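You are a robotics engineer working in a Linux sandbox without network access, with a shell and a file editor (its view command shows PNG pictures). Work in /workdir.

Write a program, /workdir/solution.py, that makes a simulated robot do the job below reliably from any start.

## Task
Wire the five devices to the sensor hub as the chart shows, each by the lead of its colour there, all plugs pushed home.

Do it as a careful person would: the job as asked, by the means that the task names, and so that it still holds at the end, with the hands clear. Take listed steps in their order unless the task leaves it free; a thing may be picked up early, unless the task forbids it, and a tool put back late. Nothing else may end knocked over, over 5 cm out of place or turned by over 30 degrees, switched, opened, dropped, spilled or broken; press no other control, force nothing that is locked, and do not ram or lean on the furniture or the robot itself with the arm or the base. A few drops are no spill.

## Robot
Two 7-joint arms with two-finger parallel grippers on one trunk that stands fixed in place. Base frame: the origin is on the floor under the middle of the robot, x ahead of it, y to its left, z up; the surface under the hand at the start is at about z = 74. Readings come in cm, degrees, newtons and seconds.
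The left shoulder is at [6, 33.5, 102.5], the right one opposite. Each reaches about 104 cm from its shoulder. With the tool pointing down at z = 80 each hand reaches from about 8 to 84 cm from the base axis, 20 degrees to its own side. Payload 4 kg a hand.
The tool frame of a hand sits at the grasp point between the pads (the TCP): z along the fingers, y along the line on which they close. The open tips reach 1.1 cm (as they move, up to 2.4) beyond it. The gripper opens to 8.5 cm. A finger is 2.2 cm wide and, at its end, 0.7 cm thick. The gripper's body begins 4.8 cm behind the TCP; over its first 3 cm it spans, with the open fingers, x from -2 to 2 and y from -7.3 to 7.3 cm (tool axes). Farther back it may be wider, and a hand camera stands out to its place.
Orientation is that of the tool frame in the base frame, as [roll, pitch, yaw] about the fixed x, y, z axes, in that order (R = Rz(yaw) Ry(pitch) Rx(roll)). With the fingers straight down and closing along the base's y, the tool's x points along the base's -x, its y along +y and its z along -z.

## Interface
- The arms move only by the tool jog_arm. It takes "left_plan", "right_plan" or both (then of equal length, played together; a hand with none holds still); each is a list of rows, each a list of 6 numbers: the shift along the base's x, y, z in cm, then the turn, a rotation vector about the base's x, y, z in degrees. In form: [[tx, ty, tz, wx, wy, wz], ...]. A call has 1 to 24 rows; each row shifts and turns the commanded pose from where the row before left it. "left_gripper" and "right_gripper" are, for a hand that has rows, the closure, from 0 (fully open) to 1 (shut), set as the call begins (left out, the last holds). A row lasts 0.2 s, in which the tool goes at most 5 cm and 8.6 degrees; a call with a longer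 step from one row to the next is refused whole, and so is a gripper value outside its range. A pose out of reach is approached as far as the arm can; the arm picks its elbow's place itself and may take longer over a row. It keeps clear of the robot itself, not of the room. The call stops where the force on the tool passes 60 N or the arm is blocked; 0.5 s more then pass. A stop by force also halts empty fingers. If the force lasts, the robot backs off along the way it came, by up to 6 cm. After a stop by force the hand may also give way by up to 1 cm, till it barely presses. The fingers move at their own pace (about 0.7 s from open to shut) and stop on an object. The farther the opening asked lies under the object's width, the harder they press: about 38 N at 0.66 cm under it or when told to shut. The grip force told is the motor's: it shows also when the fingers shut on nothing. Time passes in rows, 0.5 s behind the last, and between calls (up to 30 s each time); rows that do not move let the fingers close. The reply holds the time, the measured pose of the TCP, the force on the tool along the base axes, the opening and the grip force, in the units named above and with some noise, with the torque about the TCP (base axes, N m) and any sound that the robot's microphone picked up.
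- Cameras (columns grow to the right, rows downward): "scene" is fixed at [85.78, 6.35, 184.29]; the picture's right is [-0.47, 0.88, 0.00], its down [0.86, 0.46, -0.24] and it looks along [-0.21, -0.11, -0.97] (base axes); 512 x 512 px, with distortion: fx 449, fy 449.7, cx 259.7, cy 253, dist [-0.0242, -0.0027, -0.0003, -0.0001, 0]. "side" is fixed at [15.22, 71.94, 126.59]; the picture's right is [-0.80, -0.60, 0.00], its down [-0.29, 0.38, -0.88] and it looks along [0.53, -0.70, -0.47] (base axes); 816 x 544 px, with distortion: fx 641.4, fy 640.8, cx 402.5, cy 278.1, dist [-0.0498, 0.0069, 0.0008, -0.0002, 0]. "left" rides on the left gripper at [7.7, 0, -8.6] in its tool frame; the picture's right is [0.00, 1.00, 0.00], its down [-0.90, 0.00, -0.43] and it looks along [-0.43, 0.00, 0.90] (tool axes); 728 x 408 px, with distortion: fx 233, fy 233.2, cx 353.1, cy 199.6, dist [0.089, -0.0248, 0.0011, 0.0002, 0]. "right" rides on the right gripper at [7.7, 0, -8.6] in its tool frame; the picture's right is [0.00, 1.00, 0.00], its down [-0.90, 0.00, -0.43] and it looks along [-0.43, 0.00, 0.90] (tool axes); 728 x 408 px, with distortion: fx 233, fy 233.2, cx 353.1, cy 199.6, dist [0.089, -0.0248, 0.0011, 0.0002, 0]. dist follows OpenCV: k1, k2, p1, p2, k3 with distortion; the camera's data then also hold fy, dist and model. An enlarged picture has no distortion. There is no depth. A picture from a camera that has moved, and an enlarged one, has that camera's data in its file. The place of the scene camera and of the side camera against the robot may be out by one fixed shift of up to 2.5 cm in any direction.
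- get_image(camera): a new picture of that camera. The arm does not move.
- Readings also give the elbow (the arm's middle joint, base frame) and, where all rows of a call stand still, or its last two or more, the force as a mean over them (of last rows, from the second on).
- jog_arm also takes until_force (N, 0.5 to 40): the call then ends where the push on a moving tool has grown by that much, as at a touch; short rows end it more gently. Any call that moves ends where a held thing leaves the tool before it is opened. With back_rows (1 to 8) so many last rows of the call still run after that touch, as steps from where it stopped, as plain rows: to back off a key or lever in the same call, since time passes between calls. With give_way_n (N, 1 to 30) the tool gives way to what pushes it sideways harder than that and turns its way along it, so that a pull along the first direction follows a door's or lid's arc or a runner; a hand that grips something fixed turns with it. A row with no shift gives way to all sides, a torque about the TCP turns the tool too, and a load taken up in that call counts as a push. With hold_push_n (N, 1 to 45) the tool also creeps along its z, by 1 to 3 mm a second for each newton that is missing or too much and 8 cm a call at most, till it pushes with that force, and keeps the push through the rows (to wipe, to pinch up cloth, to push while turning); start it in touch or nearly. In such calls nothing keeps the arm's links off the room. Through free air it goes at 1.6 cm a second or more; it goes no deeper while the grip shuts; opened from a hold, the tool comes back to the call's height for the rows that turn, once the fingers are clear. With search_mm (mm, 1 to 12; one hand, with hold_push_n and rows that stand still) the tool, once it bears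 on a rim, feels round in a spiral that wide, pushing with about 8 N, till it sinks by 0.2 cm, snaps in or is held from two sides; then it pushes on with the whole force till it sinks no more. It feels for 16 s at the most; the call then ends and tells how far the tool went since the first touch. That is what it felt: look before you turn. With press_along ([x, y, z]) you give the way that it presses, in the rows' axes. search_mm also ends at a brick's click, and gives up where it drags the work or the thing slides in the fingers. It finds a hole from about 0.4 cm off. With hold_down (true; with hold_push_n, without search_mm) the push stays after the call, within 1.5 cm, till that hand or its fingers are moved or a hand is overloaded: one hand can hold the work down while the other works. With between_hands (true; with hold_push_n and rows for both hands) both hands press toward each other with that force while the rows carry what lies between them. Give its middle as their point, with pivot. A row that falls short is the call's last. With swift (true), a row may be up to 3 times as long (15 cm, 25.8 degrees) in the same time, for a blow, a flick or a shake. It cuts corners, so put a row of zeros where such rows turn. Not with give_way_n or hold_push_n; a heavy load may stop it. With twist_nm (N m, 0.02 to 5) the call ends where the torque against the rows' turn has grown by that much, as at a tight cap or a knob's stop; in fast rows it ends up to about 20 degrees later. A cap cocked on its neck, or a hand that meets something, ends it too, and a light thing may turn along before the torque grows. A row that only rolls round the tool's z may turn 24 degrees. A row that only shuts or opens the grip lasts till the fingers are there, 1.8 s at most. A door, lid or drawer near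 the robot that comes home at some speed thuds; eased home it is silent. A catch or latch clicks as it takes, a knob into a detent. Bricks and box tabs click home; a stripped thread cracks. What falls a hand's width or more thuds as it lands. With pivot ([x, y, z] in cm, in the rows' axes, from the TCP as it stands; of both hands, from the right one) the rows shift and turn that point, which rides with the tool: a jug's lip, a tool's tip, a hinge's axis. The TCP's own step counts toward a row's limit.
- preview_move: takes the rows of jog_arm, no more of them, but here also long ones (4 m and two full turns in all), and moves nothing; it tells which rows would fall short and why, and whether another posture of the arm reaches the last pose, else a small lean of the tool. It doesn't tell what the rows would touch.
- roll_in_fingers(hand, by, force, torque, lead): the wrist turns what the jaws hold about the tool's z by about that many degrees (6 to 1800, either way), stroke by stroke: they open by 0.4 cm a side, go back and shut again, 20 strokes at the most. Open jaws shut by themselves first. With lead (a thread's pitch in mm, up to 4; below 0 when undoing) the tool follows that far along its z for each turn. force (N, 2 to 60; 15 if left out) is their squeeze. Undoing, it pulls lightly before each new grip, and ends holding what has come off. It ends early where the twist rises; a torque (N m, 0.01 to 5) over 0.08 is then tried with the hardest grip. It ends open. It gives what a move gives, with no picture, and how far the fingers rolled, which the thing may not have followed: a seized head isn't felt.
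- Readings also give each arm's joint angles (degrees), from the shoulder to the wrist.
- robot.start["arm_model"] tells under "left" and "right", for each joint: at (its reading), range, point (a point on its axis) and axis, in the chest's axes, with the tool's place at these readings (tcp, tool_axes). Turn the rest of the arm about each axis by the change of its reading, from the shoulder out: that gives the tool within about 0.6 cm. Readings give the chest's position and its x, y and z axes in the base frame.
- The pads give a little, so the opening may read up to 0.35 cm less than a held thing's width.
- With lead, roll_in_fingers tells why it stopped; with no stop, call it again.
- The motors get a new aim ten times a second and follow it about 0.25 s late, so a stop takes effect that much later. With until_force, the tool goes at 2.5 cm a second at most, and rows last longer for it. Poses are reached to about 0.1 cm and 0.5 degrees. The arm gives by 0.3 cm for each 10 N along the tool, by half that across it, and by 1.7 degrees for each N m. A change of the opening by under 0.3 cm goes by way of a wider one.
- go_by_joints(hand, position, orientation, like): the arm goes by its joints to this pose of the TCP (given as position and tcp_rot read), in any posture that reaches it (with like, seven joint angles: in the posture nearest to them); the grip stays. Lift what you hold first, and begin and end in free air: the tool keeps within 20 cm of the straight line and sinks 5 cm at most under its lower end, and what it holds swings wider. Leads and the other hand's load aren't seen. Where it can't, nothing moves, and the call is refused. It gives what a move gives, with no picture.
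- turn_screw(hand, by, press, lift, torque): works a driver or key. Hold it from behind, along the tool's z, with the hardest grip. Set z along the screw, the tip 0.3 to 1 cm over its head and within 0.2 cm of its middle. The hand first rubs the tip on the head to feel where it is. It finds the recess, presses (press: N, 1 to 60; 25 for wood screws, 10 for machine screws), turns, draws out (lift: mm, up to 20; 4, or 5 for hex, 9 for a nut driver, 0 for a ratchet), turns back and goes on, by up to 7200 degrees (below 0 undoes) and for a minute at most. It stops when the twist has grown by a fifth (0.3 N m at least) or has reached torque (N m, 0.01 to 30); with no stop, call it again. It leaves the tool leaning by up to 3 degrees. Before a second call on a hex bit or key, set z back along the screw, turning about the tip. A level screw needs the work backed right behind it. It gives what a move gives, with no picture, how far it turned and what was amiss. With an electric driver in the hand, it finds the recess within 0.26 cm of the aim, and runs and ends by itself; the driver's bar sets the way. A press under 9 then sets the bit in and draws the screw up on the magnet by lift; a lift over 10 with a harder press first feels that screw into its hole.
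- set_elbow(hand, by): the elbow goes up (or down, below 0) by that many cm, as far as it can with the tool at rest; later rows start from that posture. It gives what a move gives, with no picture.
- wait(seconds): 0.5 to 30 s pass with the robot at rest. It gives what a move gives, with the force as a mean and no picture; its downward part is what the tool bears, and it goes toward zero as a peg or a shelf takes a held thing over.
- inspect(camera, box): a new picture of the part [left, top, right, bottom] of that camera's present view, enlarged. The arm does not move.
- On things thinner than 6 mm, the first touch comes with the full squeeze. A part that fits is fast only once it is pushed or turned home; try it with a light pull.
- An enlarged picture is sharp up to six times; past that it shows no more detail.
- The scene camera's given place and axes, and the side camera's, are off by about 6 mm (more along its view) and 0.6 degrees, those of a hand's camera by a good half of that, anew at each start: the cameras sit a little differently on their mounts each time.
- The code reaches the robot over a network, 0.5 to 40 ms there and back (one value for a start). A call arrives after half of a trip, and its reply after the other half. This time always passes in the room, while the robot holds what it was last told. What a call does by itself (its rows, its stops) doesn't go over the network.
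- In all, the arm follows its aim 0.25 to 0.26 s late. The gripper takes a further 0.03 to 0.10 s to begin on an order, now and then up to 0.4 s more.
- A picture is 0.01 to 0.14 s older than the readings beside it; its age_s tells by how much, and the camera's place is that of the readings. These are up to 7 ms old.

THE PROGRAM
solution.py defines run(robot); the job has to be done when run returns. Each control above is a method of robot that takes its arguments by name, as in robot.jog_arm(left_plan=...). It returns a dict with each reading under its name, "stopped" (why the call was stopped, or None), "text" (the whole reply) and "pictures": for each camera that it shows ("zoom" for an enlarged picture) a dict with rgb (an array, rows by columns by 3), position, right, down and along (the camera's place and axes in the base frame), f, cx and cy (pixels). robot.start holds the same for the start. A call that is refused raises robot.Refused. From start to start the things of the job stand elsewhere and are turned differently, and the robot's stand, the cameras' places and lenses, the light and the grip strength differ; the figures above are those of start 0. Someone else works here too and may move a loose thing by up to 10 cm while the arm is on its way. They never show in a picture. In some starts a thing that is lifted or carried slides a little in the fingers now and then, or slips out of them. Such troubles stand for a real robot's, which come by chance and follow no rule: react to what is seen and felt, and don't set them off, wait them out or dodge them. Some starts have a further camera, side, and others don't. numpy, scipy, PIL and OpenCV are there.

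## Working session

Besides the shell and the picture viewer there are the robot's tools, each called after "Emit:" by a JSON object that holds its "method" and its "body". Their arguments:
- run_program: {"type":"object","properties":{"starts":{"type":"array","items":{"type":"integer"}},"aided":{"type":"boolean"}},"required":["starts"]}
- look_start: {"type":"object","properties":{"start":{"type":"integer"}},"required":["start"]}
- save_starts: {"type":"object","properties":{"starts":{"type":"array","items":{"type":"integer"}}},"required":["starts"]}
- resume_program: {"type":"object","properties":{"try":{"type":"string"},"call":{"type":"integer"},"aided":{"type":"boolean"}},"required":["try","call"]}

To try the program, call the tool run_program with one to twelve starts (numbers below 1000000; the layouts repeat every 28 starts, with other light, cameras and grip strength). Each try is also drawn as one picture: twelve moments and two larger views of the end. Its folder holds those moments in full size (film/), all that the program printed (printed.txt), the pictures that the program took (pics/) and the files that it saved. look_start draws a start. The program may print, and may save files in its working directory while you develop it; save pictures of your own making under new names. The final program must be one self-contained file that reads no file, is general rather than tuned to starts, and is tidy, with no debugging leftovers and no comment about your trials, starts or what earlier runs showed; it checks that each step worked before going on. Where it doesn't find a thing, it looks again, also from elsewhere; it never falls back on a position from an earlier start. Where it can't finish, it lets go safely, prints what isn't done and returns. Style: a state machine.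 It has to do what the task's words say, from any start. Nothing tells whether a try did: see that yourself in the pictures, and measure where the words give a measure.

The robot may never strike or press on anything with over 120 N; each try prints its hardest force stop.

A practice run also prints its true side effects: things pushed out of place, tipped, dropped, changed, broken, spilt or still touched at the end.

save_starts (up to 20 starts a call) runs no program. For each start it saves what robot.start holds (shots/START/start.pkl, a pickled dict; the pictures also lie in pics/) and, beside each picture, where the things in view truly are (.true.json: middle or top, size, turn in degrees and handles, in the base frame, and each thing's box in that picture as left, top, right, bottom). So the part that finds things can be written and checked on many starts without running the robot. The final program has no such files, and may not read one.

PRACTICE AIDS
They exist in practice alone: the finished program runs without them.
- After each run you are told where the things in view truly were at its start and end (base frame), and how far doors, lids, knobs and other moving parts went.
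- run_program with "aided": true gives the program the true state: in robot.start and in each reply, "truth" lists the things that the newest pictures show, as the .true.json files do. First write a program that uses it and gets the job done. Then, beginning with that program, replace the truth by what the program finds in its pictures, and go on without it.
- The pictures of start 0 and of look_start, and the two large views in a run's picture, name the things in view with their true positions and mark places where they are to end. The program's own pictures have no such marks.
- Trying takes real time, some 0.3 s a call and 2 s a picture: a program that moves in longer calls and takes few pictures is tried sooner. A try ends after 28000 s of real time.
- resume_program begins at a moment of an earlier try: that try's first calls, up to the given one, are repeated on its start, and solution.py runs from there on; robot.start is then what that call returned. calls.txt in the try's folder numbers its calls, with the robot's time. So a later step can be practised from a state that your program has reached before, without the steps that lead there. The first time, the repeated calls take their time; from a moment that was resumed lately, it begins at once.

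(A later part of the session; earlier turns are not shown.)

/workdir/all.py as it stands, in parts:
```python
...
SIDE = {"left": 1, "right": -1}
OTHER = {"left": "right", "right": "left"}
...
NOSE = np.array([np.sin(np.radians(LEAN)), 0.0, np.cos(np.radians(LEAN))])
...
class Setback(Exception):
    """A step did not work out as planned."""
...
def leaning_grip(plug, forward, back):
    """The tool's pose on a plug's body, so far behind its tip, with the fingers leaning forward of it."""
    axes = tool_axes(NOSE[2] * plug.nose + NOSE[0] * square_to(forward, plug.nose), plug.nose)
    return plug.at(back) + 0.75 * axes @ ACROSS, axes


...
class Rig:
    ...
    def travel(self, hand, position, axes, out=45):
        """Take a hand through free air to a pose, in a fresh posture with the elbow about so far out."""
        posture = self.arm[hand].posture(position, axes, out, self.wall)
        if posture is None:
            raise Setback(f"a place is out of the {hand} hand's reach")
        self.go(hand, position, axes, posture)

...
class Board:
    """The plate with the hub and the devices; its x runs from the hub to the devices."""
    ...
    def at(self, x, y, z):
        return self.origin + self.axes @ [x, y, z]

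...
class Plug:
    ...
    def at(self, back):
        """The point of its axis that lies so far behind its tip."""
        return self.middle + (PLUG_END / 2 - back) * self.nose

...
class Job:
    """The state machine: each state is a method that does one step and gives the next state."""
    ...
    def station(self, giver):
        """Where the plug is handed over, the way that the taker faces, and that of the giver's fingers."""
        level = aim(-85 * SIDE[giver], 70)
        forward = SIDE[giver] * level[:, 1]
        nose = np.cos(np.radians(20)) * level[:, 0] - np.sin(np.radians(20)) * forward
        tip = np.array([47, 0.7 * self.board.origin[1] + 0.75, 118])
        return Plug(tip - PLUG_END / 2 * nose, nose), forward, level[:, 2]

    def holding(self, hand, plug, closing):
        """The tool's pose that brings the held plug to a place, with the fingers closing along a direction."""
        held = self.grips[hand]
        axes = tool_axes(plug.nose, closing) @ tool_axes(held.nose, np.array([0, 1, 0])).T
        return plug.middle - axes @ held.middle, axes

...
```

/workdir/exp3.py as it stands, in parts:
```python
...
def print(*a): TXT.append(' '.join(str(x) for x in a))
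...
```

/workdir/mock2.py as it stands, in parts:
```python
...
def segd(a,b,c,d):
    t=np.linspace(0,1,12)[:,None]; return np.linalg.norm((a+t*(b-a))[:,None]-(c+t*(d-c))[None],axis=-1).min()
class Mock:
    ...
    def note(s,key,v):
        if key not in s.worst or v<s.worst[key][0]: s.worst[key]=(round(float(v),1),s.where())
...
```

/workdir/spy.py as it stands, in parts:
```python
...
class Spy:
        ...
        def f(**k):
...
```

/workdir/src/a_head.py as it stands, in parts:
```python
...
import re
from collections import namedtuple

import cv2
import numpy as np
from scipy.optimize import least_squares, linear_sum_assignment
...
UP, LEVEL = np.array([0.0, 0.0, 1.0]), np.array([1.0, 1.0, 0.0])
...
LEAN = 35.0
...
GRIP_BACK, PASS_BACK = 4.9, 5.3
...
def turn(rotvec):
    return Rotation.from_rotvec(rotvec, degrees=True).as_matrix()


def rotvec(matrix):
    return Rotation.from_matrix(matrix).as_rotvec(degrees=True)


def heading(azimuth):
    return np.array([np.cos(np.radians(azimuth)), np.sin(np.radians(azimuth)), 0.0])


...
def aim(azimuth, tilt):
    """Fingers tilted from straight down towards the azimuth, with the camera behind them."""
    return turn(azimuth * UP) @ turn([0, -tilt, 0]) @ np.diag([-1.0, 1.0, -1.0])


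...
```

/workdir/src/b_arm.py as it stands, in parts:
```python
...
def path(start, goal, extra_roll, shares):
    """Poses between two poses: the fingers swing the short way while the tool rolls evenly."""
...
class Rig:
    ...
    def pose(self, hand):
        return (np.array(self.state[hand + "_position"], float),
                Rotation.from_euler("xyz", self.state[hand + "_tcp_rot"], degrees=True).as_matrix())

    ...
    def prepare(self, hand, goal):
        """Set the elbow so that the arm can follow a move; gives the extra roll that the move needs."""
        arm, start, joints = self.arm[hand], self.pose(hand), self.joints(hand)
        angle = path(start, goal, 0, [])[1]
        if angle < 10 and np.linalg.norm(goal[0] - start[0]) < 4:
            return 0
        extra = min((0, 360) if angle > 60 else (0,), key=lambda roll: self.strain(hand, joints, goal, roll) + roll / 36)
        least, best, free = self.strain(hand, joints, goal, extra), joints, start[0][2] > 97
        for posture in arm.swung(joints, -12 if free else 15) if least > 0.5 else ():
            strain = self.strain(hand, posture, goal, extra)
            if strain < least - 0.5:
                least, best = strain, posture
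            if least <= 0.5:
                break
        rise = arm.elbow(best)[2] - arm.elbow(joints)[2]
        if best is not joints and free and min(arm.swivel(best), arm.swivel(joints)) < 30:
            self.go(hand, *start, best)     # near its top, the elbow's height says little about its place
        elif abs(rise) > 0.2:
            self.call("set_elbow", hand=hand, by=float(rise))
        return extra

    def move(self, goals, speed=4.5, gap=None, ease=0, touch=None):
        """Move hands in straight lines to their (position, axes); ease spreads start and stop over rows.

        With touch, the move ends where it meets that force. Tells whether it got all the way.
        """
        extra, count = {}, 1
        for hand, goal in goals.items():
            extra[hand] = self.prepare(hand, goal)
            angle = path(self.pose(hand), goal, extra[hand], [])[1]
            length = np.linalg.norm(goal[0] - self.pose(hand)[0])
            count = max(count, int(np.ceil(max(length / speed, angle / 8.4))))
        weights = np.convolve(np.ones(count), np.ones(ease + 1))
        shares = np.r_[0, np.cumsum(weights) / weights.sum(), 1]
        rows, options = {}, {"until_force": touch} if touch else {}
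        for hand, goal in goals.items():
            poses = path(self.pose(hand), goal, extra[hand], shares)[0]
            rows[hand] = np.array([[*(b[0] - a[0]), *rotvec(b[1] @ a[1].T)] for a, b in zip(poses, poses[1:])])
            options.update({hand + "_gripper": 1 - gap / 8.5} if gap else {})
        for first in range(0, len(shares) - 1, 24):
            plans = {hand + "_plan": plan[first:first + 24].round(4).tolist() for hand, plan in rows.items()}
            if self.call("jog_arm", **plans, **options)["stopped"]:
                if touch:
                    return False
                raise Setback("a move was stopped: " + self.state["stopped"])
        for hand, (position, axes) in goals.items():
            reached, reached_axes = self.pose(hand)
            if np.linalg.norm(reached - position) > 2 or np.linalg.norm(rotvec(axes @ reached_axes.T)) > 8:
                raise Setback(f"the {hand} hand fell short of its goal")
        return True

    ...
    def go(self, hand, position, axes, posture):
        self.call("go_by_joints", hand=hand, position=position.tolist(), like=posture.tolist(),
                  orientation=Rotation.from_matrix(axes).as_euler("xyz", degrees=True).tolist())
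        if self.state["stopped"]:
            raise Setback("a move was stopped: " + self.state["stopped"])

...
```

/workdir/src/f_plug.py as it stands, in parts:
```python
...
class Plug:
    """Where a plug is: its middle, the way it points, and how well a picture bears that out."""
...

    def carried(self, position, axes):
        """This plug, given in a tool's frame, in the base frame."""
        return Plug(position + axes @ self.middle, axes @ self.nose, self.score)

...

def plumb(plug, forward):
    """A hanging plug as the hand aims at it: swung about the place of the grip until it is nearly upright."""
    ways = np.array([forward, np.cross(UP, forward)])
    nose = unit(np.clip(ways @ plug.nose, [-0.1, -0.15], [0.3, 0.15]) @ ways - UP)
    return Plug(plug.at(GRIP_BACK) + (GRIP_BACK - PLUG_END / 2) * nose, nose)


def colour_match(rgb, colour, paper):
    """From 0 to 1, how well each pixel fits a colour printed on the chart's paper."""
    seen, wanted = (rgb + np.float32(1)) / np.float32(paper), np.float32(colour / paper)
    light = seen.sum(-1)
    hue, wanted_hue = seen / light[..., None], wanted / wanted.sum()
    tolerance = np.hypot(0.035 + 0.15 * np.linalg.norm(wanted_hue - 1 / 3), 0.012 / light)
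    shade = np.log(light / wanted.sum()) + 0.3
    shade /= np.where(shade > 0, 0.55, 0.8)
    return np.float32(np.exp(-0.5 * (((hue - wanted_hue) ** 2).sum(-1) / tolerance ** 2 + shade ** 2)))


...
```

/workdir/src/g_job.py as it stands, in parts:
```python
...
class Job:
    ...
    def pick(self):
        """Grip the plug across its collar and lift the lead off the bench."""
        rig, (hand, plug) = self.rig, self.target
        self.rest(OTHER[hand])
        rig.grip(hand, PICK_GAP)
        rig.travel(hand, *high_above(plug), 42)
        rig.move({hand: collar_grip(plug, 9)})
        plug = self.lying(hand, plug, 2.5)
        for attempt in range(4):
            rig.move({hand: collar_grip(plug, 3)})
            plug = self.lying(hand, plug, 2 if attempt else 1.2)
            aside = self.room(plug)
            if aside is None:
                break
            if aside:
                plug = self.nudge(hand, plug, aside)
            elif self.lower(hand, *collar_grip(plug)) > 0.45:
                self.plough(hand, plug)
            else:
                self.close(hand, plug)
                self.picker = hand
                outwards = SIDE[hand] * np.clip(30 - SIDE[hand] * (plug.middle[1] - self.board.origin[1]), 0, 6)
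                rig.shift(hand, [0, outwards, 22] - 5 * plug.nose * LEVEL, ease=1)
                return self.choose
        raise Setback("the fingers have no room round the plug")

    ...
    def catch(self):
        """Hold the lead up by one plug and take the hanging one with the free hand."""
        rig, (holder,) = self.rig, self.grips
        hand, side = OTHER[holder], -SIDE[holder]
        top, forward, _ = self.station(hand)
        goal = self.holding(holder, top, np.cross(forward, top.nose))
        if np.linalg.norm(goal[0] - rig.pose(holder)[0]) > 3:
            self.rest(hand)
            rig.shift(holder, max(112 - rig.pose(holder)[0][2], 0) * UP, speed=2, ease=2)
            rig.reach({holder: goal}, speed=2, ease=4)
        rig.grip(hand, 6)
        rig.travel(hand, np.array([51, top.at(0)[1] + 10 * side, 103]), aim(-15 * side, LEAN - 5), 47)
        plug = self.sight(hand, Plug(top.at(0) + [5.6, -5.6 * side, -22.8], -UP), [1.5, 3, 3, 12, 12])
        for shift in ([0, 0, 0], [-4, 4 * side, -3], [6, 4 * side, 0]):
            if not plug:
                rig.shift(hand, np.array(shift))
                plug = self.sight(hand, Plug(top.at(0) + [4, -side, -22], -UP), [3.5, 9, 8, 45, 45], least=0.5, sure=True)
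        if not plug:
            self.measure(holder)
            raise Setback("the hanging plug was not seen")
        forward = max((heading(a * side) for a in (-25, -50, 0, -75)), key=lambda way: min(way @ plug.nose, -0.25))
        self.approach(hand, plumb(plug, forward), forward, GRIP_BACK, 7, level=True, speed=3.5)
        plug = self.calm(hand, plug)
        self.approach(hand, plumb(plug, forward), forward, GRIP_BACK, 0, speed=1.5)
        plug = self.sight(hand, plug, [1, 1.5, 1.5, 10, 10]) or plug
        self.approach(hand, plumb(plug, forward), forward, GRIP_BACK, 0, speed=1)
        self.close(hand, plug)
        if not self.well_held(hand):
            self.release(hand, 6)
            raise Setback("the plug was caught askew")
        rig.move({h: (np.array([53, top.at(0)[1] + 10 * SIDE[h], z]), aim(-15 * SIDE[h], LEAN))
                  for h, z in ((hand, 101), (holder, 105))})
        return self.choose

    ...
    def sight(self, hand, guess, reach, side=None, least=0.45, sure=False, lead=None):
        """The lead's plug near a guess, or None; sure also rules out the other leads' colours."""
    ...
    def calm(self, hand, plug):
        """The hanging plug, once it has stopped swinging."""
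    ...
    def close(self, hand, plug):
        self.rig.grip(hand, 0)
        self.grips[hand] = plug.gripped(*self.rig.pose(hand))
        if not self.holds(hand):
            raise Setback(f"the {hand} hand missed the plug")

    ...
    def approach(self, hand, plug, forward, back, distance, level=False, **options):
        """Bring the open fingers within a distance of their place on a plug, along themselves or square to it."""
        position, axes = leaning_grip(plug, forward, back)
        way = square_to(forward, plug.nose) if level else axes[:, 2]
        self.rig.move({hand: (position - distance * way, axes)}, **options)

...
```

```bash
cd /workdir; cat mock7.py; cat mock2.py | cut -c1-260
```

```text
from mock2 import *
def job(a):
    k,off,nose=a
    def prep(j,m):
        sight=j.sight; j.SETBACKS_IN_ALL=3
        def s2(hand,guess,reach,*a,**kw):
            if list(reach)==[1.5,3,3,12,12]:
                sd=SIDE[hand]; guess=Plug(guess.middle-[5.6,-5.6*sd,-22.8]+np.array(off)*[1,sd,1],np.array(nose)*[1,sd,1]); return guess
            return sight(hand,guess,reach,*a,**kw)
        j.sight=s2
    return str(a[1:])+' '+re.sub(r'\S+-speed\S+ |nudge\S+ |travelz\S+ |cable\S+ ','',trial(k,prep)[1]).replace('\n',' / ')[:230]
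if __name__=='__main__':
    with Pool(2) as p:
        for l in p.imap(job,[(k,o,n) for k in (1,15) for o,n in (((2,3,-19),(-.58,.14,-.8)),((3,3,-20),(-.4,.45,-.8)),((6,2,-23),(.3,.5,-.8)),((5,-5,-22),(-.4,-.1,-.9)))]): print(l,flush=True)
"""kinematic mock of the real Job: python3 mock2.py starts"""
import sys,json,io,contextlib,traceback
from data import *
from multiprocessing import Pool
cv2.setNumThreads(1)
HUB=np.load('hubs.npy'); NAMES=['grey','black','yellow','green','orange']
def segd(a,b,c,d):
    t=np.linspace(0,1,12)[:,None]; return np.linalg.norm((a+t*(b-a))[:,None]-(c+t*(d-c))[None],axis=-1).min()
class Mock:
    class Refused(Exception): pass
    def __init__(s,k):
        s.start=pickle.load(open('shots/%d/start.pkl'%k,'rb')); o=np.array([52.96,-2.51,78.3]); s.o=o+np.round((np.r_[HUB[k,1:3],78.3]-o)/5)*5
        s.arm={h:Arm(s.start,h) for h in SIDE}; s.q={h:np.array(s.start[h+'_joint angles'],float) for h in SIDE}; s.t=0; s.op={h:8.5 for h in SIDE}; s.T=[]; s.worst={}; s.n=0; s.ne=s.nt=0; s.snap=False; s.log=[]
        for c in('scene','left','right','side'):
            try: T=json.load(open('shots/%d/pics/000_%s.true.json'%(k,c))); T=T['things'] if isinstance(T,dict) else T
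            except Exception: continue
            s.T+=[t for t in T if not any(u['name']==t['name'] and u['centre']==t['centre'] for u in s.T)]
    def where(s):
        f=sys._getframe(); out=[]
        while f:
            if isinstance(f.f_locals.get('self'),Job) and f.f_code.co_name!='run': out.append('%s:%d'%(f.f_code.co_name,f.f_lineno))
            f=f.f_back
        return out[-1] if out else ''
    def note(s,key,v):
        if key not in s.worst or v<s.worst[key][0]: s.worst[key]=(round(float(v),1),s.where())
    def check(s):
        S={}
        for h in SIDE:
            q=s.q[h]; a=s.arm[h]; p,R,P,_=a.forward(q); m=np.minimum(q-a.range[:,0],a.range[:,1]-q)
            s.note(h[0]+'j2',q[1]) if q[1]<8 else 0; s.note(h[0]+'j6',q[5]) if q[5]<8 else 0; s.note(h[0]+'lim%d'%(m.argmin()+1),m.min()) if m.min()<5 else 0
            S[h]=[(P[1],P[3],5.5),(P[3],P[5],4.6),(P[5],p-13*R[:,2],4.6)]
            if h=='right': s.note('wall',min(P[3,1]-7.5,P[5,1]-5,(p+R@[7.7,0,-8.6])[1]-3)-(s.o[1]-61.5))
        s.note('arms',min(segd(a,b,c,d)-r-u for a,b,r in S['left'] for c,d,u in S['right']))
    def reply(s,what='',hands=()):
        r={'t':s.t,'stopped':None,'text':'heard: snap' if s.snap else 't:'}; s.n+=1; s.snap=False
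        for h in SIDE:
            p,R,P,_=s.arm[h].forward(s.q[h]); r.update({h+'_position':p.round(2).tolist(),h+'_tcp_rot':Rotation.from_matrix(R).as_euler('xyz',degrees=True).tolist(),h+'_joint angles':s.q[h].tolist(),h+'_elbow':P[3].tolist(),h+'_opening':max(s.op[h],1.5),h+'_wr
        if what: s.log.append('%.0f %s %s '%(s.t,what,s.where())+' '.join('%s %s q %s ey %.0f'%(h[0],r[h+'_position'],s.q[h].round().astype(int).tolist(),r[h+'_elbow'][1]) for h in hands))
        return r
    def jog_arm(s,**k):
        tr={}; s.snap='hold_push_n' in k
        for h in SIDE:
            if h+'_gripper' in k: s.op[h]=8.5*(1-k[h+'_gripper'])
            if h+'_plan' in k:
                p,R,_,_=s.arm[h].forward(s.q[h]); poses=[]; assert len(k[h+'_plan'])<=24
                if s.snap: p=p-(.5 if k['hold_push_n']>15 else 1.05)*UP
                for row in k[h+'_plan']:
                    assert np.linalg.norm(row[:3])<=5 and np.linalg.norm(row[3:])<=8.6,row
                    for i in range(2): p=p+np.array(row[:3])/2; R=turn(np.array(row[3:])/2)@R; poses.append((p,R))
                tr[h]=s.arm[h].follow(s.q[h],poses); s.note(h[0]+'-speed',-np.abs(np.diff(np.vstack([s.q[h],tr[h]]),axis=0)).max()*10)
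        for i in range(1,len(poses),2):
            for h in tr: s.q[h]=tr[h][i]
            s.check()
        s.t+=len(poses)*.1+.6; return s.reply('jog',tr)
    def go_by_joints(s,hand,position,orientation,like):
        q0=s.q[hand]; R=Rotation.from_euler('xyz',orientation,degrees=True).as_matrix(); q1=s.arm[hand].follow(np.array(like),[(np.array(position),R)]*3)[-1]; s.nt+=1
        for t in np.linspace(0,1,12):
            s.q[hand]=q0+t*(q1-q0); s.check(); p,R,_,_=s.arm[hand].forward(s.q[hand])
            if abs(position[2]-103)<.01: s.note('cable',min(np.linalg.norm((p+R@v)[:2]-[52.6,0.7*s.o[1]+.75-SIDE[hand]*5.6]) for v in([0,0,1],[9,0,-8.6],[0,6,-6],[0,-6,-6])))
            s.note('travelz',p[2]-78.3)
        s.t+=1+np.abs(q1-q0).max()/22; return s.reply('GO',[hand])
    def set_elbow(s,hand,by):
        a=s.arm[hand]; z=a.elbow(s.q[hand])[2]+by; s.q[hand]=min([s.q[hand]]+a.swung(s.q[hand],12),key=lambda q:abs(a.elbow(q)[2]-z)); s.check(); s.t+=1.2; s.ne+=1; return s.reply('elbow',[hand])
    def wait(s,seconds): s.t+=seconds; return s.reply()
    def get_image(s,camera): return dict(s.reply(),pictures={camera:s.start['pictures'][camera]})
    def inspect(s,camera,box): return dict(s.reply(),pictures={'zoom':s.start['pictures'][camera]})
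def trial(k,prep=None):
    m=Mock(k); ch=([t for t in m.T if t['name']=='wiring chart']+[dict(centre=m.o+[27,0,0])])[0]
    class C(Chart):
        def __init__(s,v): s.place=np.r_[ch['centre'][:2],87.65,((ch.get('yaw',0)+45)%90-45)]
        def lead_colours(s): return np.ones((5,3)),np.ones(3)
        def mismatch(s,*a): return np.array([1-np.eye(5),1-np.eye(5)[[2,0,4,1,3]]])
    M.update(find_hub=lambda v:Board(m.o,0),calibrate=lambda b,v:(b,{h:np.zeros(6) for h in SIDE}),Chart=C)
    class J(Job):
        def candidates(s):
            col=NAMES[s.lead.row]; cs=np.array([t for t in m.T if t['name']==col+' lead'][0]['corners']); c=np.array(min([t for t in m.T if t['name']==col+' plug'],key=lambda t:t['centre'][0])['centre'])
            n=unit((c-cs[np.argmin(np.linalg.norm(cs-c,axis=1))])*[1,1,0]); return [('left' if c[1]>m.o[1] else 'right',Plug(c,n))]
        def sight(s,hand,guess,reach,*a,**k):
            cam=s.rig.camera(hand); m.t+=1.3
            if not cam.shows(np.array([guess.at(0),guess.at(5.6)])).all(): m.note('unseen',0)
            return Plug(guess.middle,guess.nose,.7)
        def nudge(s,*a): m.note('nudge',-abs(a[2])); return Job.nudge(s,*a)
    f=io.StringIO()
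    with contextlib.redirect_stdout(f):
        j=J(m)
        if prep: prep(j,m)
        j.run()
    return m,'%d %s t %.0f elb %d go %d %s %s'%(k,m.o[:2].round(),m.t,m.ne,m.nt,' '.join('%s=%s(%s)'%(a,*b) for a,b in m.worst.items()),f.getvalue()[:900])
def line(k): return trial(k)[1]
if __name__=='__main__':
    ks=[int(a) for a in sys.argv[1:]] or range(28)
    if len(ks)==1: m,l=trial(ks[0]); print('\n'.join(m.log)); print(l)
    else:
        with Pool(2) as p:
            for l in p.imap(line,ks): print(l,flush=True)
```

```bash
cd /workdir; python3 - <<'E'
s=open('src/f_plug.py').read()
a=s.index('def plumb('); b=s.index('def colour_match')
s=s[:a]+'''def catching(nose, side):
    """How far to turn a hanging lead about the upright, and the way that the fingers should point, to catch its plug."""
    def awkwardness(choice):
        angle, azimuth = choice
        lean = np.degrees(np.arccos(min(turn(side * angle * UP) @ nose @ aim(-side * azimuth, LEAN)[:, 2], 1)))
        return abs(lean - LEAN) + 0.12 * angle + 0.25 * azimuth

    angle, azimuth = min(product(range(0, 151, 30), (25, 45, 65)), key=awkwardness)
    return side * angle, aim(-side * azimuth, LEAN)[:, 2]


'''+s[b:]
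open('src/f_plug.py','w').write(s)
s=open('src/a_head.py').read()
s=s.replace("from collections import namedtuple\n","from collections import namedtuple\nfrom contextlib import suppress\nfrom itertools import product\n")
open('src/a_head.py','w').write(s)
s=open('src/b_arm.py').read()
s=s.replace('''            self.go(hand, *start, best)     # near its top, the elbow's height says little about its place
''','''            with suppress(Setback):     # near its top, the elbow's height says little about its place
                self.go(hand, *start, best)
''')
open('src/b_arm.py','w').write(s)
s=open('src/g_job.py').read()
a=s.index("        forward = max((heading(a * side)"); b=s.index("        self.close(hand, plug)\n        if not self.well_held")
s=s[:a]+'''        angle, forward = catching(plug.nose, side)
        if angle:       # a curled cable holds the plug aslant
            (position, axes), spin = rig.pose(holder), turn(angle * UP)
            rig.move({holder: (plug.middle + spin @ (position - plug.middle), spin @ axes)}, speed=2, ease=4)
            plug = Plug(plug.middle, spin @ plug.nose)
        self.approach(hand, plug, forward, GRIP_BACK, 7, level=True, speed=3.5)
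        plug = self.calm(hand, plug)
        self.approach(hand, plug, forward, GRIP_BACK, 0, speed=1.5)
        plug = self.sight(hand, plug, [1, 1.5, 1.5, 10, 10]) or plug
        self.approach(hand, plug, forward, GRIP_BACK, 0, speed=1)
'''+s[b:]
s=s.replace("        if np.linalg.norm(goal[0] - rig.pose(holder)[0]) > 3:\n","        if not near(rig.pose(holder), goal, 3, 20):\n")
open('src/g_job.py','w').write(s)
s=open('src/b_arm.py').read()
s=s.replace('''        for hand, (position, axes) in goals.items():
            reached, reached_axes = self.pose(hand)
            if np.linalg.norm(reached - position) > 2 or np.linalg.norm(rotvec(axes @ reached_axes.T)) > 8:
''','''        for hand, goal in goals.items():
            if not near(self.pose(hand), goal, 2, 8):
''')
s=s.replace('''        angle = path(start, goal, 0, [])[1]
        if angle < 10 and np.linalg.norm(goal[0] - start[0]) < 4:
            return 0
        extra = min((0, 360) if angle > 60 else (0,), key''','''        if near(start, goal, 4, 10):
            return 0
        rolls = (0,) if near(start, goal, np.inf, 60) else (0, 360)
        extra = min(rolls, key''')
open('src/b_arm.py','w').write(s)
s=open('src/a_head.py').read()
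s=s.replace('''def heading(azimuth):''','''def near(pose, other, distance, angle):
    return np.linalg.norm(pose[0] - other[0]) < distance and np.linalg.norm(rotvec(pose[1] @ other[1].T)) < angle


def heading(azimuth):''')
open('src/a_head.py','w').write(s)
E
python3 - <<'E'
from data import *
for tilt in (5,10,15,23,40,50):
    print(tilt,[(az,catching(np.sin(np.radians(tilt))*heading(az)-np.cos(np.radians(tilt))*UP,1)[0],round(-np.degrees(np.arctan2(*catching(np.sin(np.radians(tilt))*heading(az)-np.cos(np.radians(tilt))*UP,1)[1][1::-1])))) for az in (-70,-30,10,55,75,95,115,135,155,200)])
E
sed -i 's/for o,n in (((2,3,-19).*$/for o,n in (((3,3,-20),(-.27,.58,-.77)),((5,0,-20),(-.07,.62,-.78)),((1.5,2,-20),(-.5,.33,-.8)),((5,4,-21),(.37,.52,-.77)),((5,-5,-22),(.09,-.46,-.88)),((5,-3,-22),(.34,-.2,-.92)))]): print(l,flush=True)/' mock7.py; time python3 mock7.py
```

```text
5 [(-70, 0, 25), (-30, 0, 25), (10, 0, 25), (55, 0, 25), (75, 0, 25), (95, 0, 25), (115, 0, 25), (135, 0, 25), (155, 0, 25), (200, 0, 25)]
10 [(-70, 0, 25), (-30, 0, 25), (10, 30, 25), (55, 0, 25), (75, 0, 25), (95, 0, 25), (115, 0, 25), (135, 0, 25), (155, 0, 25), (200, 30, 25)]
15 [(-70, 0, 25), (-30, 90, 25), (10, 30, 25), (55, 0, 25), (75, 0, 25), (95, 0, 25), (115, 0, 25), (135, 0, 25), (155, 90, 25), (200, 60, 25)]
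23 [(-70, 0, 25), (-30, 60, 45), (10, 30, 25), (55, 0, 25), (75, 0, 25), (95, 0, 25), (115, 150, 25), (135, 120, 25), (155, 90, 25), (200, 60, 25)]
40 [(-70, 0, 25), (-30, 60, 25), (10, 0, 45), (55, 0, 25), (75, 0, 25), (95, 0, 25), (115, 150, 25), (135, 120, 45), (155, 120, 25), (200, 60, 45)]
50 [(-70, 0, 25), (-30, 30, 45), (10, 0, 25), (55, 0, 25), (75, 0, 25), (95, 150, 65), (115, 150, 45), (135, 150, 25), (155, 120, 25), (200, 90, 25)]
((3, 3, -20), (-0.27, 0.58, -0.77)) 1 [48. -8.] t 613 elb 0 go 9 wall=-40.6(catch:1001) arms=-8.0(lay_down:1068) rlim6=-19.5(catch:1001) rlim4=-876.5(catch:1001) rj6=-1660.6(lay_down:1068) rlim7=-6968.2(catch:1001) rj2=-105.9(catch:1001) catch: the right hand fell s
((5, 0, -20), (-0.07, 0.62, -0.78)) 1 [48. -8.] t 596 elb 1 go 11 wall=-51.7(catch:987) arms=-7.1(catch:1001) rlim6=-297.6(catch:1001) rlim7=-4428.3(catch:1001) rlim1=-2207.8(catch:1001) rlim4=-3210.5(lay_down:1067) rj2=-438.6(catch:1001) rlim3=-1500.6(lay_down:1067
((1.5, 2, -20), (-0.5, 0.33, -0.8)) 1 [48. -8.] t 276 elb 2 go 10 wall=-19.7(lay_down:1068) arms=1.9(catch:1001) rlim7=-607.4(lay_down:1068) rlim6=-1542.1(catch:1001) rlim3=-522.2(catch:1001) rlim5=-123.4(catch:1001) rj6=-1659.1(catch:1001) rj2=-87.8(catch:1001) cat
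((5, 4, -21), (0.37, 0.52, -0.77)) 1 [48. -8.] t 547 elb 7 go 18 wall=2.5(plug_in:1021) arms=8.8(catch:1005) 
((5, -5, -22), (0.09, -0.46, -0.88)) 1 [48. -8.] t 532 elb 0 go 18 wall=3.6(pick:931) arms=9.1(catch:1012) 
((5, -3, -22), (0.34, -0.2, -0.92)) 1 [48. -8.] t 616 elb 13 go 19 wall=2.2(plug_in:1025) arms=12.1(survey:877) rlim6=2.2(catch:1012) rj2=3.3(plug_in:1034) rlim7=-159.6(plug_in:1025) llim6=0.7(catch:1001) llim7=-50.6(catch:1012) lj6=-2.5(plug_in:1025) 
((3, 3, -20), (-0.27, 0.58, -0.77)) 15 [53. 12.] t 500 elb 0 go 11 wall=-59.2(catch:1001) arms=-0.7(catch:1001) rlim6=-907.0(catch:1001) rlim7=-2866.0(catch:1001) rlim4=-3000.3(catch:1001) rj2=-883.7(catch:1001) rj6=-1339.0(catch:1001) rlim3=-3484.4(catch:1001) catc
((5, 0, -20), (-0.07, 0.62, -0.78)) 15 [53. 12.] t 693 elb 0 go 11 wall=-37.5(catch:987) arms=-7.4(lay_down:1068) rlim6=-859.7(catch:1001) rlim4=-4834.2(lay_down:1067) rj6=-942.0(catch:1001) rlim7=-2160.2(catch:987) rlim5=-5718.3(catch:1001) rj2=-567.1(catch:1001) r
((1.5, 2, -20), (-0.5, 0.33, -0.8)) 15 [53. 12.] t 442 elb 2 go 10 wall=-70.2(lay_down:1068) arms=4.4(catch:1001) rlim6=-2442.0(catch:986) rlim4=-819.2(catch:1001) rj2=-1126.5(catch:1001) rlim5=-221.2(catch:1001) rlim7=-1862.9(lay_down:1067) rj6=-1317.7(catch:1001) 
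((5, 4, -21), (0.37, 0.52, -0.77)) 15 [53. 12.] t 568 elb 10 go 27 wall=2.1(hand_over:963) arms=8.8(catch:1012) llim7=3.2(catch:1003) lj6=-0.7(plug_in:1029) 
((5, -5, -22), (0.09, -0.46, -0.88)) 15 [53. 12.] t 558 elb 8 go 27 wall=2.1(hand_over:963) arms=9.1(catch:1012) lj6=-0.7(plug_in:1029) 
((5, -3, -22), (0.34, -0.2, -0.92)) 15 [53. 12.] t 641 elb 13 go 30 wall=1.2(plug_in:1021) arms=9.9(plug_in:1032) rlim6=3.9(catch:1001) rlim7=-16.5(catch:1001) llim6=-1.1(catch:1001) llim7=-12.2(catch:1012) lj2=5.1(catch:1012) lj6=4.2(plug_in:1029) 
real	1m57.339s
user	3m28.416s
sys	0m0.277s
```

```bash
cd /workdir; cat > mock8.py <<'E'
from mock2 import *
def job(a):
    k,hand,phi,fw,tilt=a
    m=Mock(k); j=Job(m); rig=j.rig; j.board=Board(m.o,0); rig.wall=m.o[1]-61.5
    holder,side=OTHER[hand],SIDE[hand]
    j.grips[holder]=Plug(np.array([2.48,0,4.97])-2.8*NOSE,NOSE)
    top,forward,_=j.station(hand); goal=j.holding(holder,top,np.cross(forward,top.nose))
    try:
        rig.travel(holder,*goal,42); rig.travel(hand,np.array([51,top.at(0)[1]+10*side,103]),aim(-15*side,LEAN-5),47); m.worst={}
        mid=top.at(0)+[3.5,3*side,-20.3]; spin=turn((phi-115)*side*UP); p,R=rig.pose(holder)
        rig.move({holder:(mid+spin@(p-mid),spin@R)},speed=2,ease=4)
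        plug=Plug(mid,np.sin(np.radians(tilt))*heading(phi*side)-np.cos(np.radians(tilt))*UP); f=heading(fw*side)
        j.approach(hand,plug,f,GRIP_BACK,7,level=True,speed=3.5); p,R=rig.pose(hand); low=(p+R@[7.7,0,-8.6])[2]
        j.approach(hand,plug,f,GRIP_BACK,0,speed=1.5); q=m.q[hand].round(); a1=m.worst['arms'][0]
        rig.move({h:(np.array([53,top.at(0)[1]+10*SIDE[h],z]),aim(-15*SIDE[h],LEAN)) for h,z in ((hand,101),(holder,105))})
    except Setback as e: return 'X'
    bad=[x for x,v in m.worst.items() if 'lim' in x or 'j2' in x or 'j6' in x or x=='wall' and v[0]<0]
    return '%.0f/%.0f/%.0f%s'%(a1,m.worst['arms'][0],low,'!' if bad else '')+'e'*(m.ne+m.nt-2)
if __name__=='__main__':
    F=(-25,-45,-65,-85,-105)
    with Pool(2) as p:
        for k,hand in ((1,'left'),(15,'right')):
            print(k,hand,F)
            for phi in (175,195,215,235,255,275): print(phi,*['%-14s'%x for x in p.map(job,[(k,hand,phi,f,40) for f in F])],flush=True)
E
time python3 mock8.py
```

```text
1 left (-25, -45, -65, -85, -105)
175 8/8/112!e      10/10/110!e    10/10/106!e    10/10/103!e    10/10/100!e   
195 X              X              X              X              X             
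215 X              X              X              X              X             
235 X              X              X              X              X             
255 X              X              X              X              X             
275 X              X              X              X              X             
15 right (-25, -45, -65, -85, -105)
175 8/8/112!e      14/14/110!ee   14/14/106!e    14/14/103!ee   14/14/100!ee  
195 X              X              X              X              X             
215 X              X              X              X              X             
235 X              X              X              X              X             
255 X              X              X              X              X             
275 X              X              X              X              X             
real	1m10.701s
user	1m58.719s
sys	0m0.317s
```

```bash
cd /workdir; python3 - <<'E'
s=open('mock8.py').read()
s=s.replace("spin=turn((phi-115)*side*UP); p,R=rig.pose(holder)\n        rig.move({holder:(mid+spin@(p-mid),spin@R)},speed=2,ease=4)","p,R=rig.pose(holder)\n        rig.move({holder:(p,R@turn(-70*side*UP))},speed=2,ease=4)")
s=s.replace("(175,195,215,235,255,275)","(30,60,150,180,210,240,270,300,330)").replace("F=(-25,-45,-65,-85,-105)","F=(0,-25,-50,-75,-100)")
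s=s.replace("'!' if bad else ''","''.join(b[1:] for b in bad)")
open('mock8.py','w').write(s)
E
time python3 mock8.py
```

```text
1 left (0, -25, -50, -75, -100)
30 14/13/92j2lim7ee 14/14/96j2lim7e 14/14/100j2lim7e 14/14/104j2lim7e 14/13/108j2lim7e
60 13/10/96j2lim7ee 14/11/101j2lim7e 13/10/105j2lim7e 8/8/109j2lim7e 2/1/112j2lim7e
150 -6/-6/111j2lim7ee -1/-1/113j2lim7ee 11/9/112j2lim7e 13/13/109j2lim7e 13/13/105lim6j2lim7e
180 1/1/114j2lim7e 13/12/112j2lim7e 14/14/108j2lim7e 14/14/104j2lim7e 14/14/100j2lim7e
210 13/13/111j2lim7e 14/14/107j2lim7e 14/14/103j2lim7e 14/14/99lim7j2lim7e 14/14/95j2lim7e
240 14/14/106j2lim7e 14/14/102j2lim7e 14/14/98j2lim7e 14/14/94j2lim7e 14/14/90j2lim7e
270 14/14/101j2lim7e 14/14/97lim4j2lim7e 14/14/93j2lim7e 14/14/90lim7j2lim7e 14/14/89j2lim7e
300 14/14/96j2lim7e 14/14/92lim4j2lim7e 14/14/89lim4j2lim7e 14/14/90j2lim7ee 14/14/93j2lim7e
330 14/14/92j2lim7e 14/14/89lim4j2lim7e 14/14/90lim4j2lim7e 14/14/94j2lim7e 14/14/98j6j2lim7eee
15 right (0, -25, -50, -75, -100)
30 14/13/92j2lim7ee 14/14/96j2lim7ee 14/14/100j2lim7ee 14/14/104j2lim7ee 14/13/108j2lim7ee
60 10/10/96j2lim7eee 14/11/101j2lim7ee 13/10/105j2lim7ee 8/8/109j2lim7ee 2/1/112j2lim7ee
150 -6/-6/111lim6j2lim7eee -1/-1/113j2lim7eee 11/9/112j2lim7ee 13/13/109j2lim7ee 13/13/104lim6lim4j2lim7eee
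180 1/1/114j2lim7ee 13/12/112j2lim7ee 14/14/108j2lim7eee 14/14/104j2lim7eee 14/14/100j2lim7eee
210 13/13/111j2lim7ee 12/12/107lim7j2lim7eeee 12/12/103lim7j2lim7eee 14/14/99j2lim7eee 13/13/95j2lim7eee
240 13/13/106j2lim7eeee 12/12/102allj6j2lim7eeee 13/13/98allj2lim7eee 12/12/94j2lim7eee 12/12/90j2lim7eee
270 14/14/101j2lim7eeee 14/14/97j2lim7eeeee 12/12/93j6j2lim7eeee 14/14/90allj6j2lim7eeeee 12/12/89j2lim7eee
300 14/14/96j2lim7ee 14/14/92lim4j2lim7ee 13/13/89lim5j2lim7eee 13/13/90j6lim7j2lim7eee 12/12/93j2lim7eee
330 14/14/92j2lim7ee 14/14/89lim4j2lim7ee 14/14/90lim4j2lim7eee 14/14/94allj2lim7eeee 12/12/98j2lim7eeeee
real	2m36.401s
user	4m21.407s
sys	0m0.529s
```

```bash
cd /workdir; sed -i 's/^    bad=\[x for/    if V: print("\\n".join(m.log),m.worst)\n    bad=[x for/; s/^def job(a):/V=0\ndef job(a):/' mock8.py; python3 -c "
import mock8; mock8.V=1
print(mock8.job((1,'left',210,-25,40))); print(mock8.job((15,'right',210,-25,40)))"
```

```text
13 GO  r [48.27, -6.26, 123.11] q [-19, 35, -97, 64, 40, 91, 122] ey -42
17 GO  l [51.0, 5.49, 103.0] q [-12, 49, -97, 101, 78, 81, 102] ey 41
22 jog  r [48.27, -6.26, 123.11] q [-12, 17, -55, 64, 7, 82, -38] ey -36
26 jog  r [48.27, -6.26, 123.11] q [-1, 14, -35, 64, -2, 82, -140] ey -34
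28 jog approach:1298 l [45.82, 3.68, 101.66] q [-25, 73, -113, 98, 61, 73, 121] ey 51
30 jog approach:1298 l [51.11, -0.39, 99.54] q [-18, 75, -108, 88, 64, 73, 126] ey 47
34 GO  r [48.27, -6.26, 123.11] q [50, 12, 35, 66, -22, 85, -126] ey -27
36 jog  l [53.0, 5.49, 101.0] q [-13, 51, -94, 105, 86, 77, 97] ey 41 r [53.0, -14.51, 105.0] q [62, 7, 42, 111, -2, 29, -185] ey -28 {'r-speed': (-46.9, ''), 'wall': (19.5, ''), 'arms': (13.6, ''), 'l-speed': (-27.0, 'approach:1298'), 'travelz': (43.2, ''), 'rj2': (5.2, ''), 'rlim7': (-10.4, '')}
14/14/107j2lim7e
3 GO  l [48.27, 11.25, 123.11] q [-31, 23, -80, 67, 16, 84, 141] ey 42
7 GO  r [51.0, -0.51, 103.0] q [-3, 45, -87, 95, 75, 76, 102] ey -36
8 elbow  l [48.27, 11.25, 123.11] q [-29, 36, -103, 67, 39, 91, 125] ey 46
14 jog  l [48.27, 11.25, 123.11] q [-24, 15, -59, 67, 3, 82, -31] ey 38
18 jog  l [48.27, 11.25, 123.11] q [-13, 12, -40, 67, -5, 82, -133] ey 35
21 GO approach:1298 r [51.0, -0.51, 103.0] q [22, 20, -29, 96, 36, 46, 127] ey -28
23 jog approach:1298 r [45.82, 1.31, 101.66] q [-16, 34, -58, 95, -4, 45, 170] ey -40
25 jog approach:1298 r [51.11, 5.38, 99.54] q [-6, 42, -52, 84, 1, 47, 168] ey -37
26 elbow  r [51.11, 5.38, 99.54] q [-8, 44, -58, 84, 7, 47, 163] ey -38
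31 GO  l [48.27, 11.25, 123.11] q [52, 9, 45, 70, -25, 86, -118] ey 28
33 jog  l [53.0, 19.49, 105.0] q [62, 4, 49, 114, -8, 29, -173] ey 30 r [53.0, -0.51, 101.0] q [27, 21, -21, 101, 44, 36, 119] ey -27 {'wall': (1.4, 'approach:1298'), 'arms': (12.4, 'approach:1298'), 'l-speed': (-43.1, ''), 'cable': (12.2, 'approach:1298'), 'travelz': (20.6, 'approach:1298'), 'r-speed': (-55.9, 'approach:1298'), 'rlim7': (4.6, 'approach:1298'), 'lj2': (2.4, ''), 'llim7': (2.3, '')}
12/12/107lim7j2lim7eeee
```

```bash
cd /workdir; python3 - <<'E'
s=open('src/f_plug.py').read()
a=s.index('def catching('); b=s.index('def colour_match')
s=s[:a]+'''def catching(plug, side):
    """How far to turn a hanging lead about the upright, and the way to face, for an easy grip on its plug."""
    def awkwardness(choice):
        angle, azimuth = choice
        _, across, down = leaning_grip(plug.turned(angle), heading(azimuth), 0)[1][:, 2]
        return max(side * across, 0) + max(abs(down + 0.72) - 0.15, 0) + abs(angle) / 2000 + abs(azimuth) / 5000

    angle, azimuth = min(product(-side * np.arange(0, 121, 20), -side * np.array([25, 50, 75])), key=awkwardness)
    return angle, heading(azimuth)


'''+s[b:]
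s=s.replace('''    def carried(self''','''    def turned(self, angle):
        return Plug(self.middle, turn(angle * UP) @ self.nose)

    def carried(self''')
open('src/f_plug.py','w').write(s)
s=open('src/g_job.py').read()
s=s.replace("catching(plug.nose, side)","catching(plug, side)").replace("plug = Plug(plug.middle, spin @ plug.nose)","plug = plug.turned(angle)")
open('src/g_job.py','w').write(s)
E
cat > mock8.py <<'E'
from mock2 import *
V=0
def job(a):
    k,hand,phi,tilt=a
    m=Mock(k); j=Job(m); rig=j.rig; j.board=Board(m.o,0); rig.wall=m.o[1]-61.5
    holder,side=OTHER[hand],SIDE[hand]
    j.grips[holder]=Plug(np.array([2.48,0,4.97])-2.8*NOSE,NOSE); info=[]
    top,forward,_=j.station(hand)
    rig.travel(holder,np.array([53,top.at(0)[1]-10*side,105]),aim(15*side,LEAN),44); rig.travel(hand,np.array([53,top.at(0)[1]+10*side,101]),aim(-15*side,LEAN),47)
    m.worst={}; m.ne=m.nt=0
    plug=Plug(top.at(0)+[3.5,3*side,-20.3],np.sin(np.radians(tilt))*heading(phi*side)-np.cos(np.radians(tilt))*UP); ang,f=catching(plug,side)
    j.sight=lambda h,g,reach,*a,**k: plug if list(reach)==[1.5,3,3,12,12] else Plug(g.middle,g.nose,.7)
    tag='%d,%d:'%(ang*side,round(side*np.degrees(np.arctan2(f[1],f[0]))))
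    try: j.catch()
    except Setback as e: return tag+'X'+str(e)[:20]
    finally:
        if V: print("\n".join(m.log),m.worst)
    bad=[x[1:] for x,v in m.worst.items() if 'lim' in x or 'j2' in x or 'j6' in x or x=='wall' and v[0]<0]
    return tag+'%.0f%s'%(m.worst['arms'][0],''.join(bad))+'e'*(m.ne+m.nt-1)
if __name__=='__main__':
    C=[(k,h,t) for t in (40,20) for k,h in((1,'left'),(15,'right'),(5,'right'))]; print(C)
    with Pool(2) as p:
        for phi in (20,55,95,115,145,180,220,280,330): print(phi,*['%-22s'%x for x in p.map(job,[(k,h,phi,t) for k,h,t in C])],flush=True)
E
time python3 mock8.py
```

```text
[(1, 'left', 40), (15, 'right', 40), (5, 'right', 40), (1, 'left', 20), (15, 'right', 20), (5, 'right', 20)]
20 0,-75:14               0,-75:13ee             0,-75:13e              0,-25:14               0,-25:13e              0,-25:13e             
55 0,-75:10               0,-75:10e              0,-75:10e              0,-25:11               0,-25:11e              0,-25:11e             
95 -40,-75:4              -40,-75:4ee            -40,-75:4e             -40,-25:7              -40,-25:7ee            -40,-25:7e            
115 -60,-75:2              -60,-75:2ee            -60,-75:2e             -60,-25:4              -60,-25:4ee            -60,-25:4e            
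145 0,-75:12               0,-75:12e              0,-75:12e              -80,-50:1e             -80,-50:1ee            -80,-50:1ee           
180 0,-50:14               0,-50:13ee             0,-50:13e              0,-75:14lim7           0,-75:13ee             0,-75:13e             
220 0,-25:14               0,-25:12lim7ee         0,-25:12lim7eee        0,-25:14               0,-25:13ee             0,-25:13ee            
280 -40,-25:7              -40,-25:6allj6eeee     -40,-25:6alleee        0,-25:14               0,-25:13e              0,-25:13e             
330 -80,-25:1e             -80,-25:1j6eeeee       -80,-25:0j6eeeee       0,-25:14               0,-25:13e              0,-25:13lim4e         
real	1m6.661s
user	2m5.469s
sys	0m0.459s
```

```bash
cd /workdir; python3 -c "
import mock8; mock8.V=1
print(mock8.job((1,'left',115,40))); print(mock8.job((15,'right',115,40)))" | cut -c1-330 | grep -v "^[0-9] "
```

```text
13 GO  r [53.0, -14.51, 105.0] q [-35, 25, -82, 108, 58, 47, 122] ey -44
17 GO  l [53.0, 5.49, 101.0] q [-13, 50, -93, 105, 85, 75, 97] ey 41
19 jog catch:988 l [49.96, 22.49, 102.3] q [-28, 52, -94, 83, 53, 97, 96] ey 49
21 jog catch:989 r [53.0, -14.51, 112.0] q [-40, 24, -91, 98, 50, 57, 132] ey -45
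24 jog catch:990 r [48.27, -6.26, 123.11] q [-20, 30, -87, 64, 31, 87, 128] ey -41
25 jog catch:991 l [49.96, 22.49, 102.3] q [-28, 52, -94, 83, 53, 97, 96] ey 49
27 GO catch:992 l [51.0, 5.49, 103.0] q [-12, 49, -97, 101, 78, 81, 102] ey 41
30 jog catch:1004 r [45.27, -1.95, 123.11] q [17, 23, -58, 59, 44, 98, 60] ey -29
33 jog catch:1006 l [46.23, 3.76, 102.0] q [-2, 48, -95, 106, 82, 90, 152] ey 35
35 jog catch:1008 l [49.38, -2.0, 99.57] q [8, 53, -87, 98, 87, 89, 154] ey 30
36 jog catch:1010 l [49.39, -1.99, 99.57] q [8, 53, -87, 98, 87, 89, 154] ey 30
36 jog catch:1011 l [49.39, -1.99, 99.57] q [8, 53, -87, 98, 87, 89, 154] ey 30
39 jog catch:1015 l [53.0, 5.49, 101.0] q [-13, 52, -96, 105, 87, 79, 97] ey 41 r [53.0, -14.51, 105.0] q [-35, 23, -79, 108, 55, 44, 125] ey -43 {'l-speed': (-32.9, 'catch:1015'), 'wall': (16.7, 'catch:990'), 'arms': (2.4, 'catch:1015'), 'r-speed': (-44.0, 'catch:1004'), 'cable': (12.2, 'catch:992'), 'travelz': (23.5, 'catch:99
-60,-75:2
11 GO catch:988 r [54.96, -17.51, 102.3] q [-8, 37, -48, 71, 27, 84, 118] ey -37
12 jog catch:988 r [54.96, -17.51, 102.3] q [-8, 37, -48, 71, 27, 84, 118] ey -37
14 jog catch:989 l [53.0, 19.49, 112.0] q [-55, 20, -93, 101, 39, 50, 145] ey 45
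18 jog catch:990 l [48.27, 11.25, 123.11] q [-32, 25, -86, 67, 22, 85, 138] ey 43
18 jog catch:991 r [54.96, -17.51, 102.3] q [-8, 37, -48, 71, 27, 84, 118] ey -37
22 GO catch:992 r [51.0, -0.51, 103.0] q [-3, 45, -87, 95, 75, 76, 102] ey -36
25 jog catch:1004 l [45.26, 6.94, 123.11] q [6, 17, -59, 66, 36, 93, 66] ey 33
27 jog catch:1006 r [46.23, 1.23, 102.0] q [7, 45, -86, 100, 80, 86, 153] ey -30
29 jog catch:1008 r [49.38, 6.99, 99.57] q [16, 51, -79, 90, 85, 86, 155] ey -25
30 jog catch:1010 r [49.39, 6.98, 99.57] q [16, 51, -79, 90, 85, 86, 155] ey -25
31 jog catch:1011 r [49.39, 6.98, 99.57] q [16, 51, -79, 90, 85, 86, 155] ey -25
32 GO catch:1015 l [45.26, 6.94, 123.11] q [2, 19, -66, 66, 40, 95, 64] ey 33
35 jog catch:1015 l [53.0, 19.49, 105.0] q [-48, 28, -90, 111, 58, 46, 127] ey 48 r [53.0, -0.51, 101.0] q [-4, 48, -86, 100, 84, 74, 96] ey -36 {'wall': (4.5, 'catch:992'), 'arms': (2.4, 'catch:1015'), 'travelz': (19.9, 'catch:988'), 'r-speed': (-34.1, 'catch:1015'), 'l-speed': (-48.3, 'catch:1004'), 'cable': (12.2, 'catch:992'
-60,-75:2ee
```

```bash
cd /workdir; python3 - <<'E'
s=open('src/g_job.py').read()
s=s.replace('''            raise Setback("the plug was caught askew")
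''','''            raise Setback("the plug was caught askew")
        if angle:
            rig.move({holder: goal}, speed=2)
''')
open('src/g_job.py','w').write(s)
E
sed -i 's/for phi in (20,55,95,115,145,180,220,280,330)/for phi in (95,115,135,145,330)/' mock8.py; python3 mock8.py; grep -n "worn_out\|setbacks" src/g_job.py
```

```text
[(1, 'left', 40), (15, 'right', 40), (5, 'right', 40), (1, 'left', 20), (15, 'right', 20), (5, 'right', 20)]
95 -40,-75:4              -40,-75:4e             -40,-75:4e             -40,-25:7              -40,-25:7e             -40,-25:7e            
115 -60,-75:3              -60,-75:3e             -60,-75:3e             -60,-25:4              -60,-25:4e             -60,-25:4e            
135 -80,-75:1ee            -80,-75:1e             -80,-75:1ee            -80,-25:1ee            -80,-25:1e             -80,-25:1ee           
145 0,-75:12               0,-75:12e              0,-75:12e              -80,-50:1ee            -80,-50:1e             -80,-50:1ee           
330 -80,-25:1ee            -80,-25:1j6eeee        -80,-25:0j6eeeee       0,-25:14               0,-25:13e              0,-25:13lim4e         
14:        self.row, self.port, self.setbacks, self.tried = row, port, 0, []
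37:        self.setbacks = self.checks = 0
46:                self.setbacks += 1
48:                    self.lead.setbacks += 1
49:                state = self.recover if self.setbacks < self.SETBACKS_IN_ALL + 3 else None
65:        rig, stray = self.rig, 3 * heading(120 * self.setbacks) * (self.setbacks > 0)
101:            if self.worn_out(self.lead):
106:        self.lead = next((lead for lead in self.leads if self.open_ends(lead) and not self.worn_out(lead)), None)
315:        return self.survey if self.setbacks < 5 else None
401:    def worn_out(self, lead):
402:        return lead.setbacks >= self.SETBACKS_PER_LEAD or self.setbacks >= self.SETBACKS_IN_ALL
```

```bash
cd /workdir; python3 - <<'E'
s=open('mock2.py').read()
s=s.replace("(P[5],p-13*R[:,2],4.6)]","(P[5],p-13*R[:,2],4.6),(p+R@[7.7,-1,-8.6],p+R@[7.7,1,-8.6],2.2),(p+R@[0,-4,-8],p+R@[0,4,-8],2.5)]")
s=s.replace("s.note('arms',min(segd(a,b,c,d)-r-u for a,b,r in S['left'] for c,d,u in S['right']))","v,i,k=min((segd(a,b,c,d)-r-u,i,k) for i,(a,b,r) in enumerate(S['left']) for k,(c,d,u) in enumerate(S['right'])); s.note('arms',v); s.note('parts',int(v*10)*100+i*10+k)")
open('mock2.py','w').write(s)
E
python3 -c "
import mock8,io,contextlib,re; mock8.V=1
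for a in ((1,'left',135,40),(1,'left',115,40),(1,'left',55,40),(1,'left',0,1)):
    f=io.StringIO()
    with contextlib.redirect_stdout(f): r=mock8.job(a)
    print(r,re.findall(r\"'(?:arms|parts)': \(.*?\)\",f.getvalue()))
"; grep -n "angle" src/g_job.py; cat src/*.py | sed -n '1004p;1006p;1008p;1016p;1017p'
```

```text
-80,-75:-4ee ["'arms': (-3.9, 'catch:1004')", "'parts': (-3777.0, 'catch:1004')"]
-60,-75:-2 ["'arms': (-2.3, 'catch:1004')", "'parts': (-2177.0, 'catch:1004')"]
0,-75:4 ["'arms': (4.2, 'catch:1011')", "'parts': (4113.0, 'catch:1008')"]
0,-25:9 ["'arms': (9.2, 'catch:1008')", "'parts': (9223.0, 'catch:1008')"]
198:        angle, forward = catching(plug, side)
199:        if angle:       # a curled cable holds the plug aslant
200:            (position, axes), spin = rig.pose(holder), turn(angle * UP)
202:            plug = plug.turned(angle)
212:        if angle:
            rig.move({holder: (plug.middle + spin @ (position - plug.middle), spin @ axes)}, speed=2, ease=4)
        self.approach(hand, plug, forward, GRIP_BACK, 7, level=True, speed=3.5)
        self.approach(hand, plug, forward, GRIP_BACK, 0, speed=1.5)
            rig.move({holder: goal}, speed=2)
        rig.move({h: (np.array([53, top.at(0)[1] + 10 * SIDE[h], z]), aim(-15 * SIDE[h], LEAN))
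```

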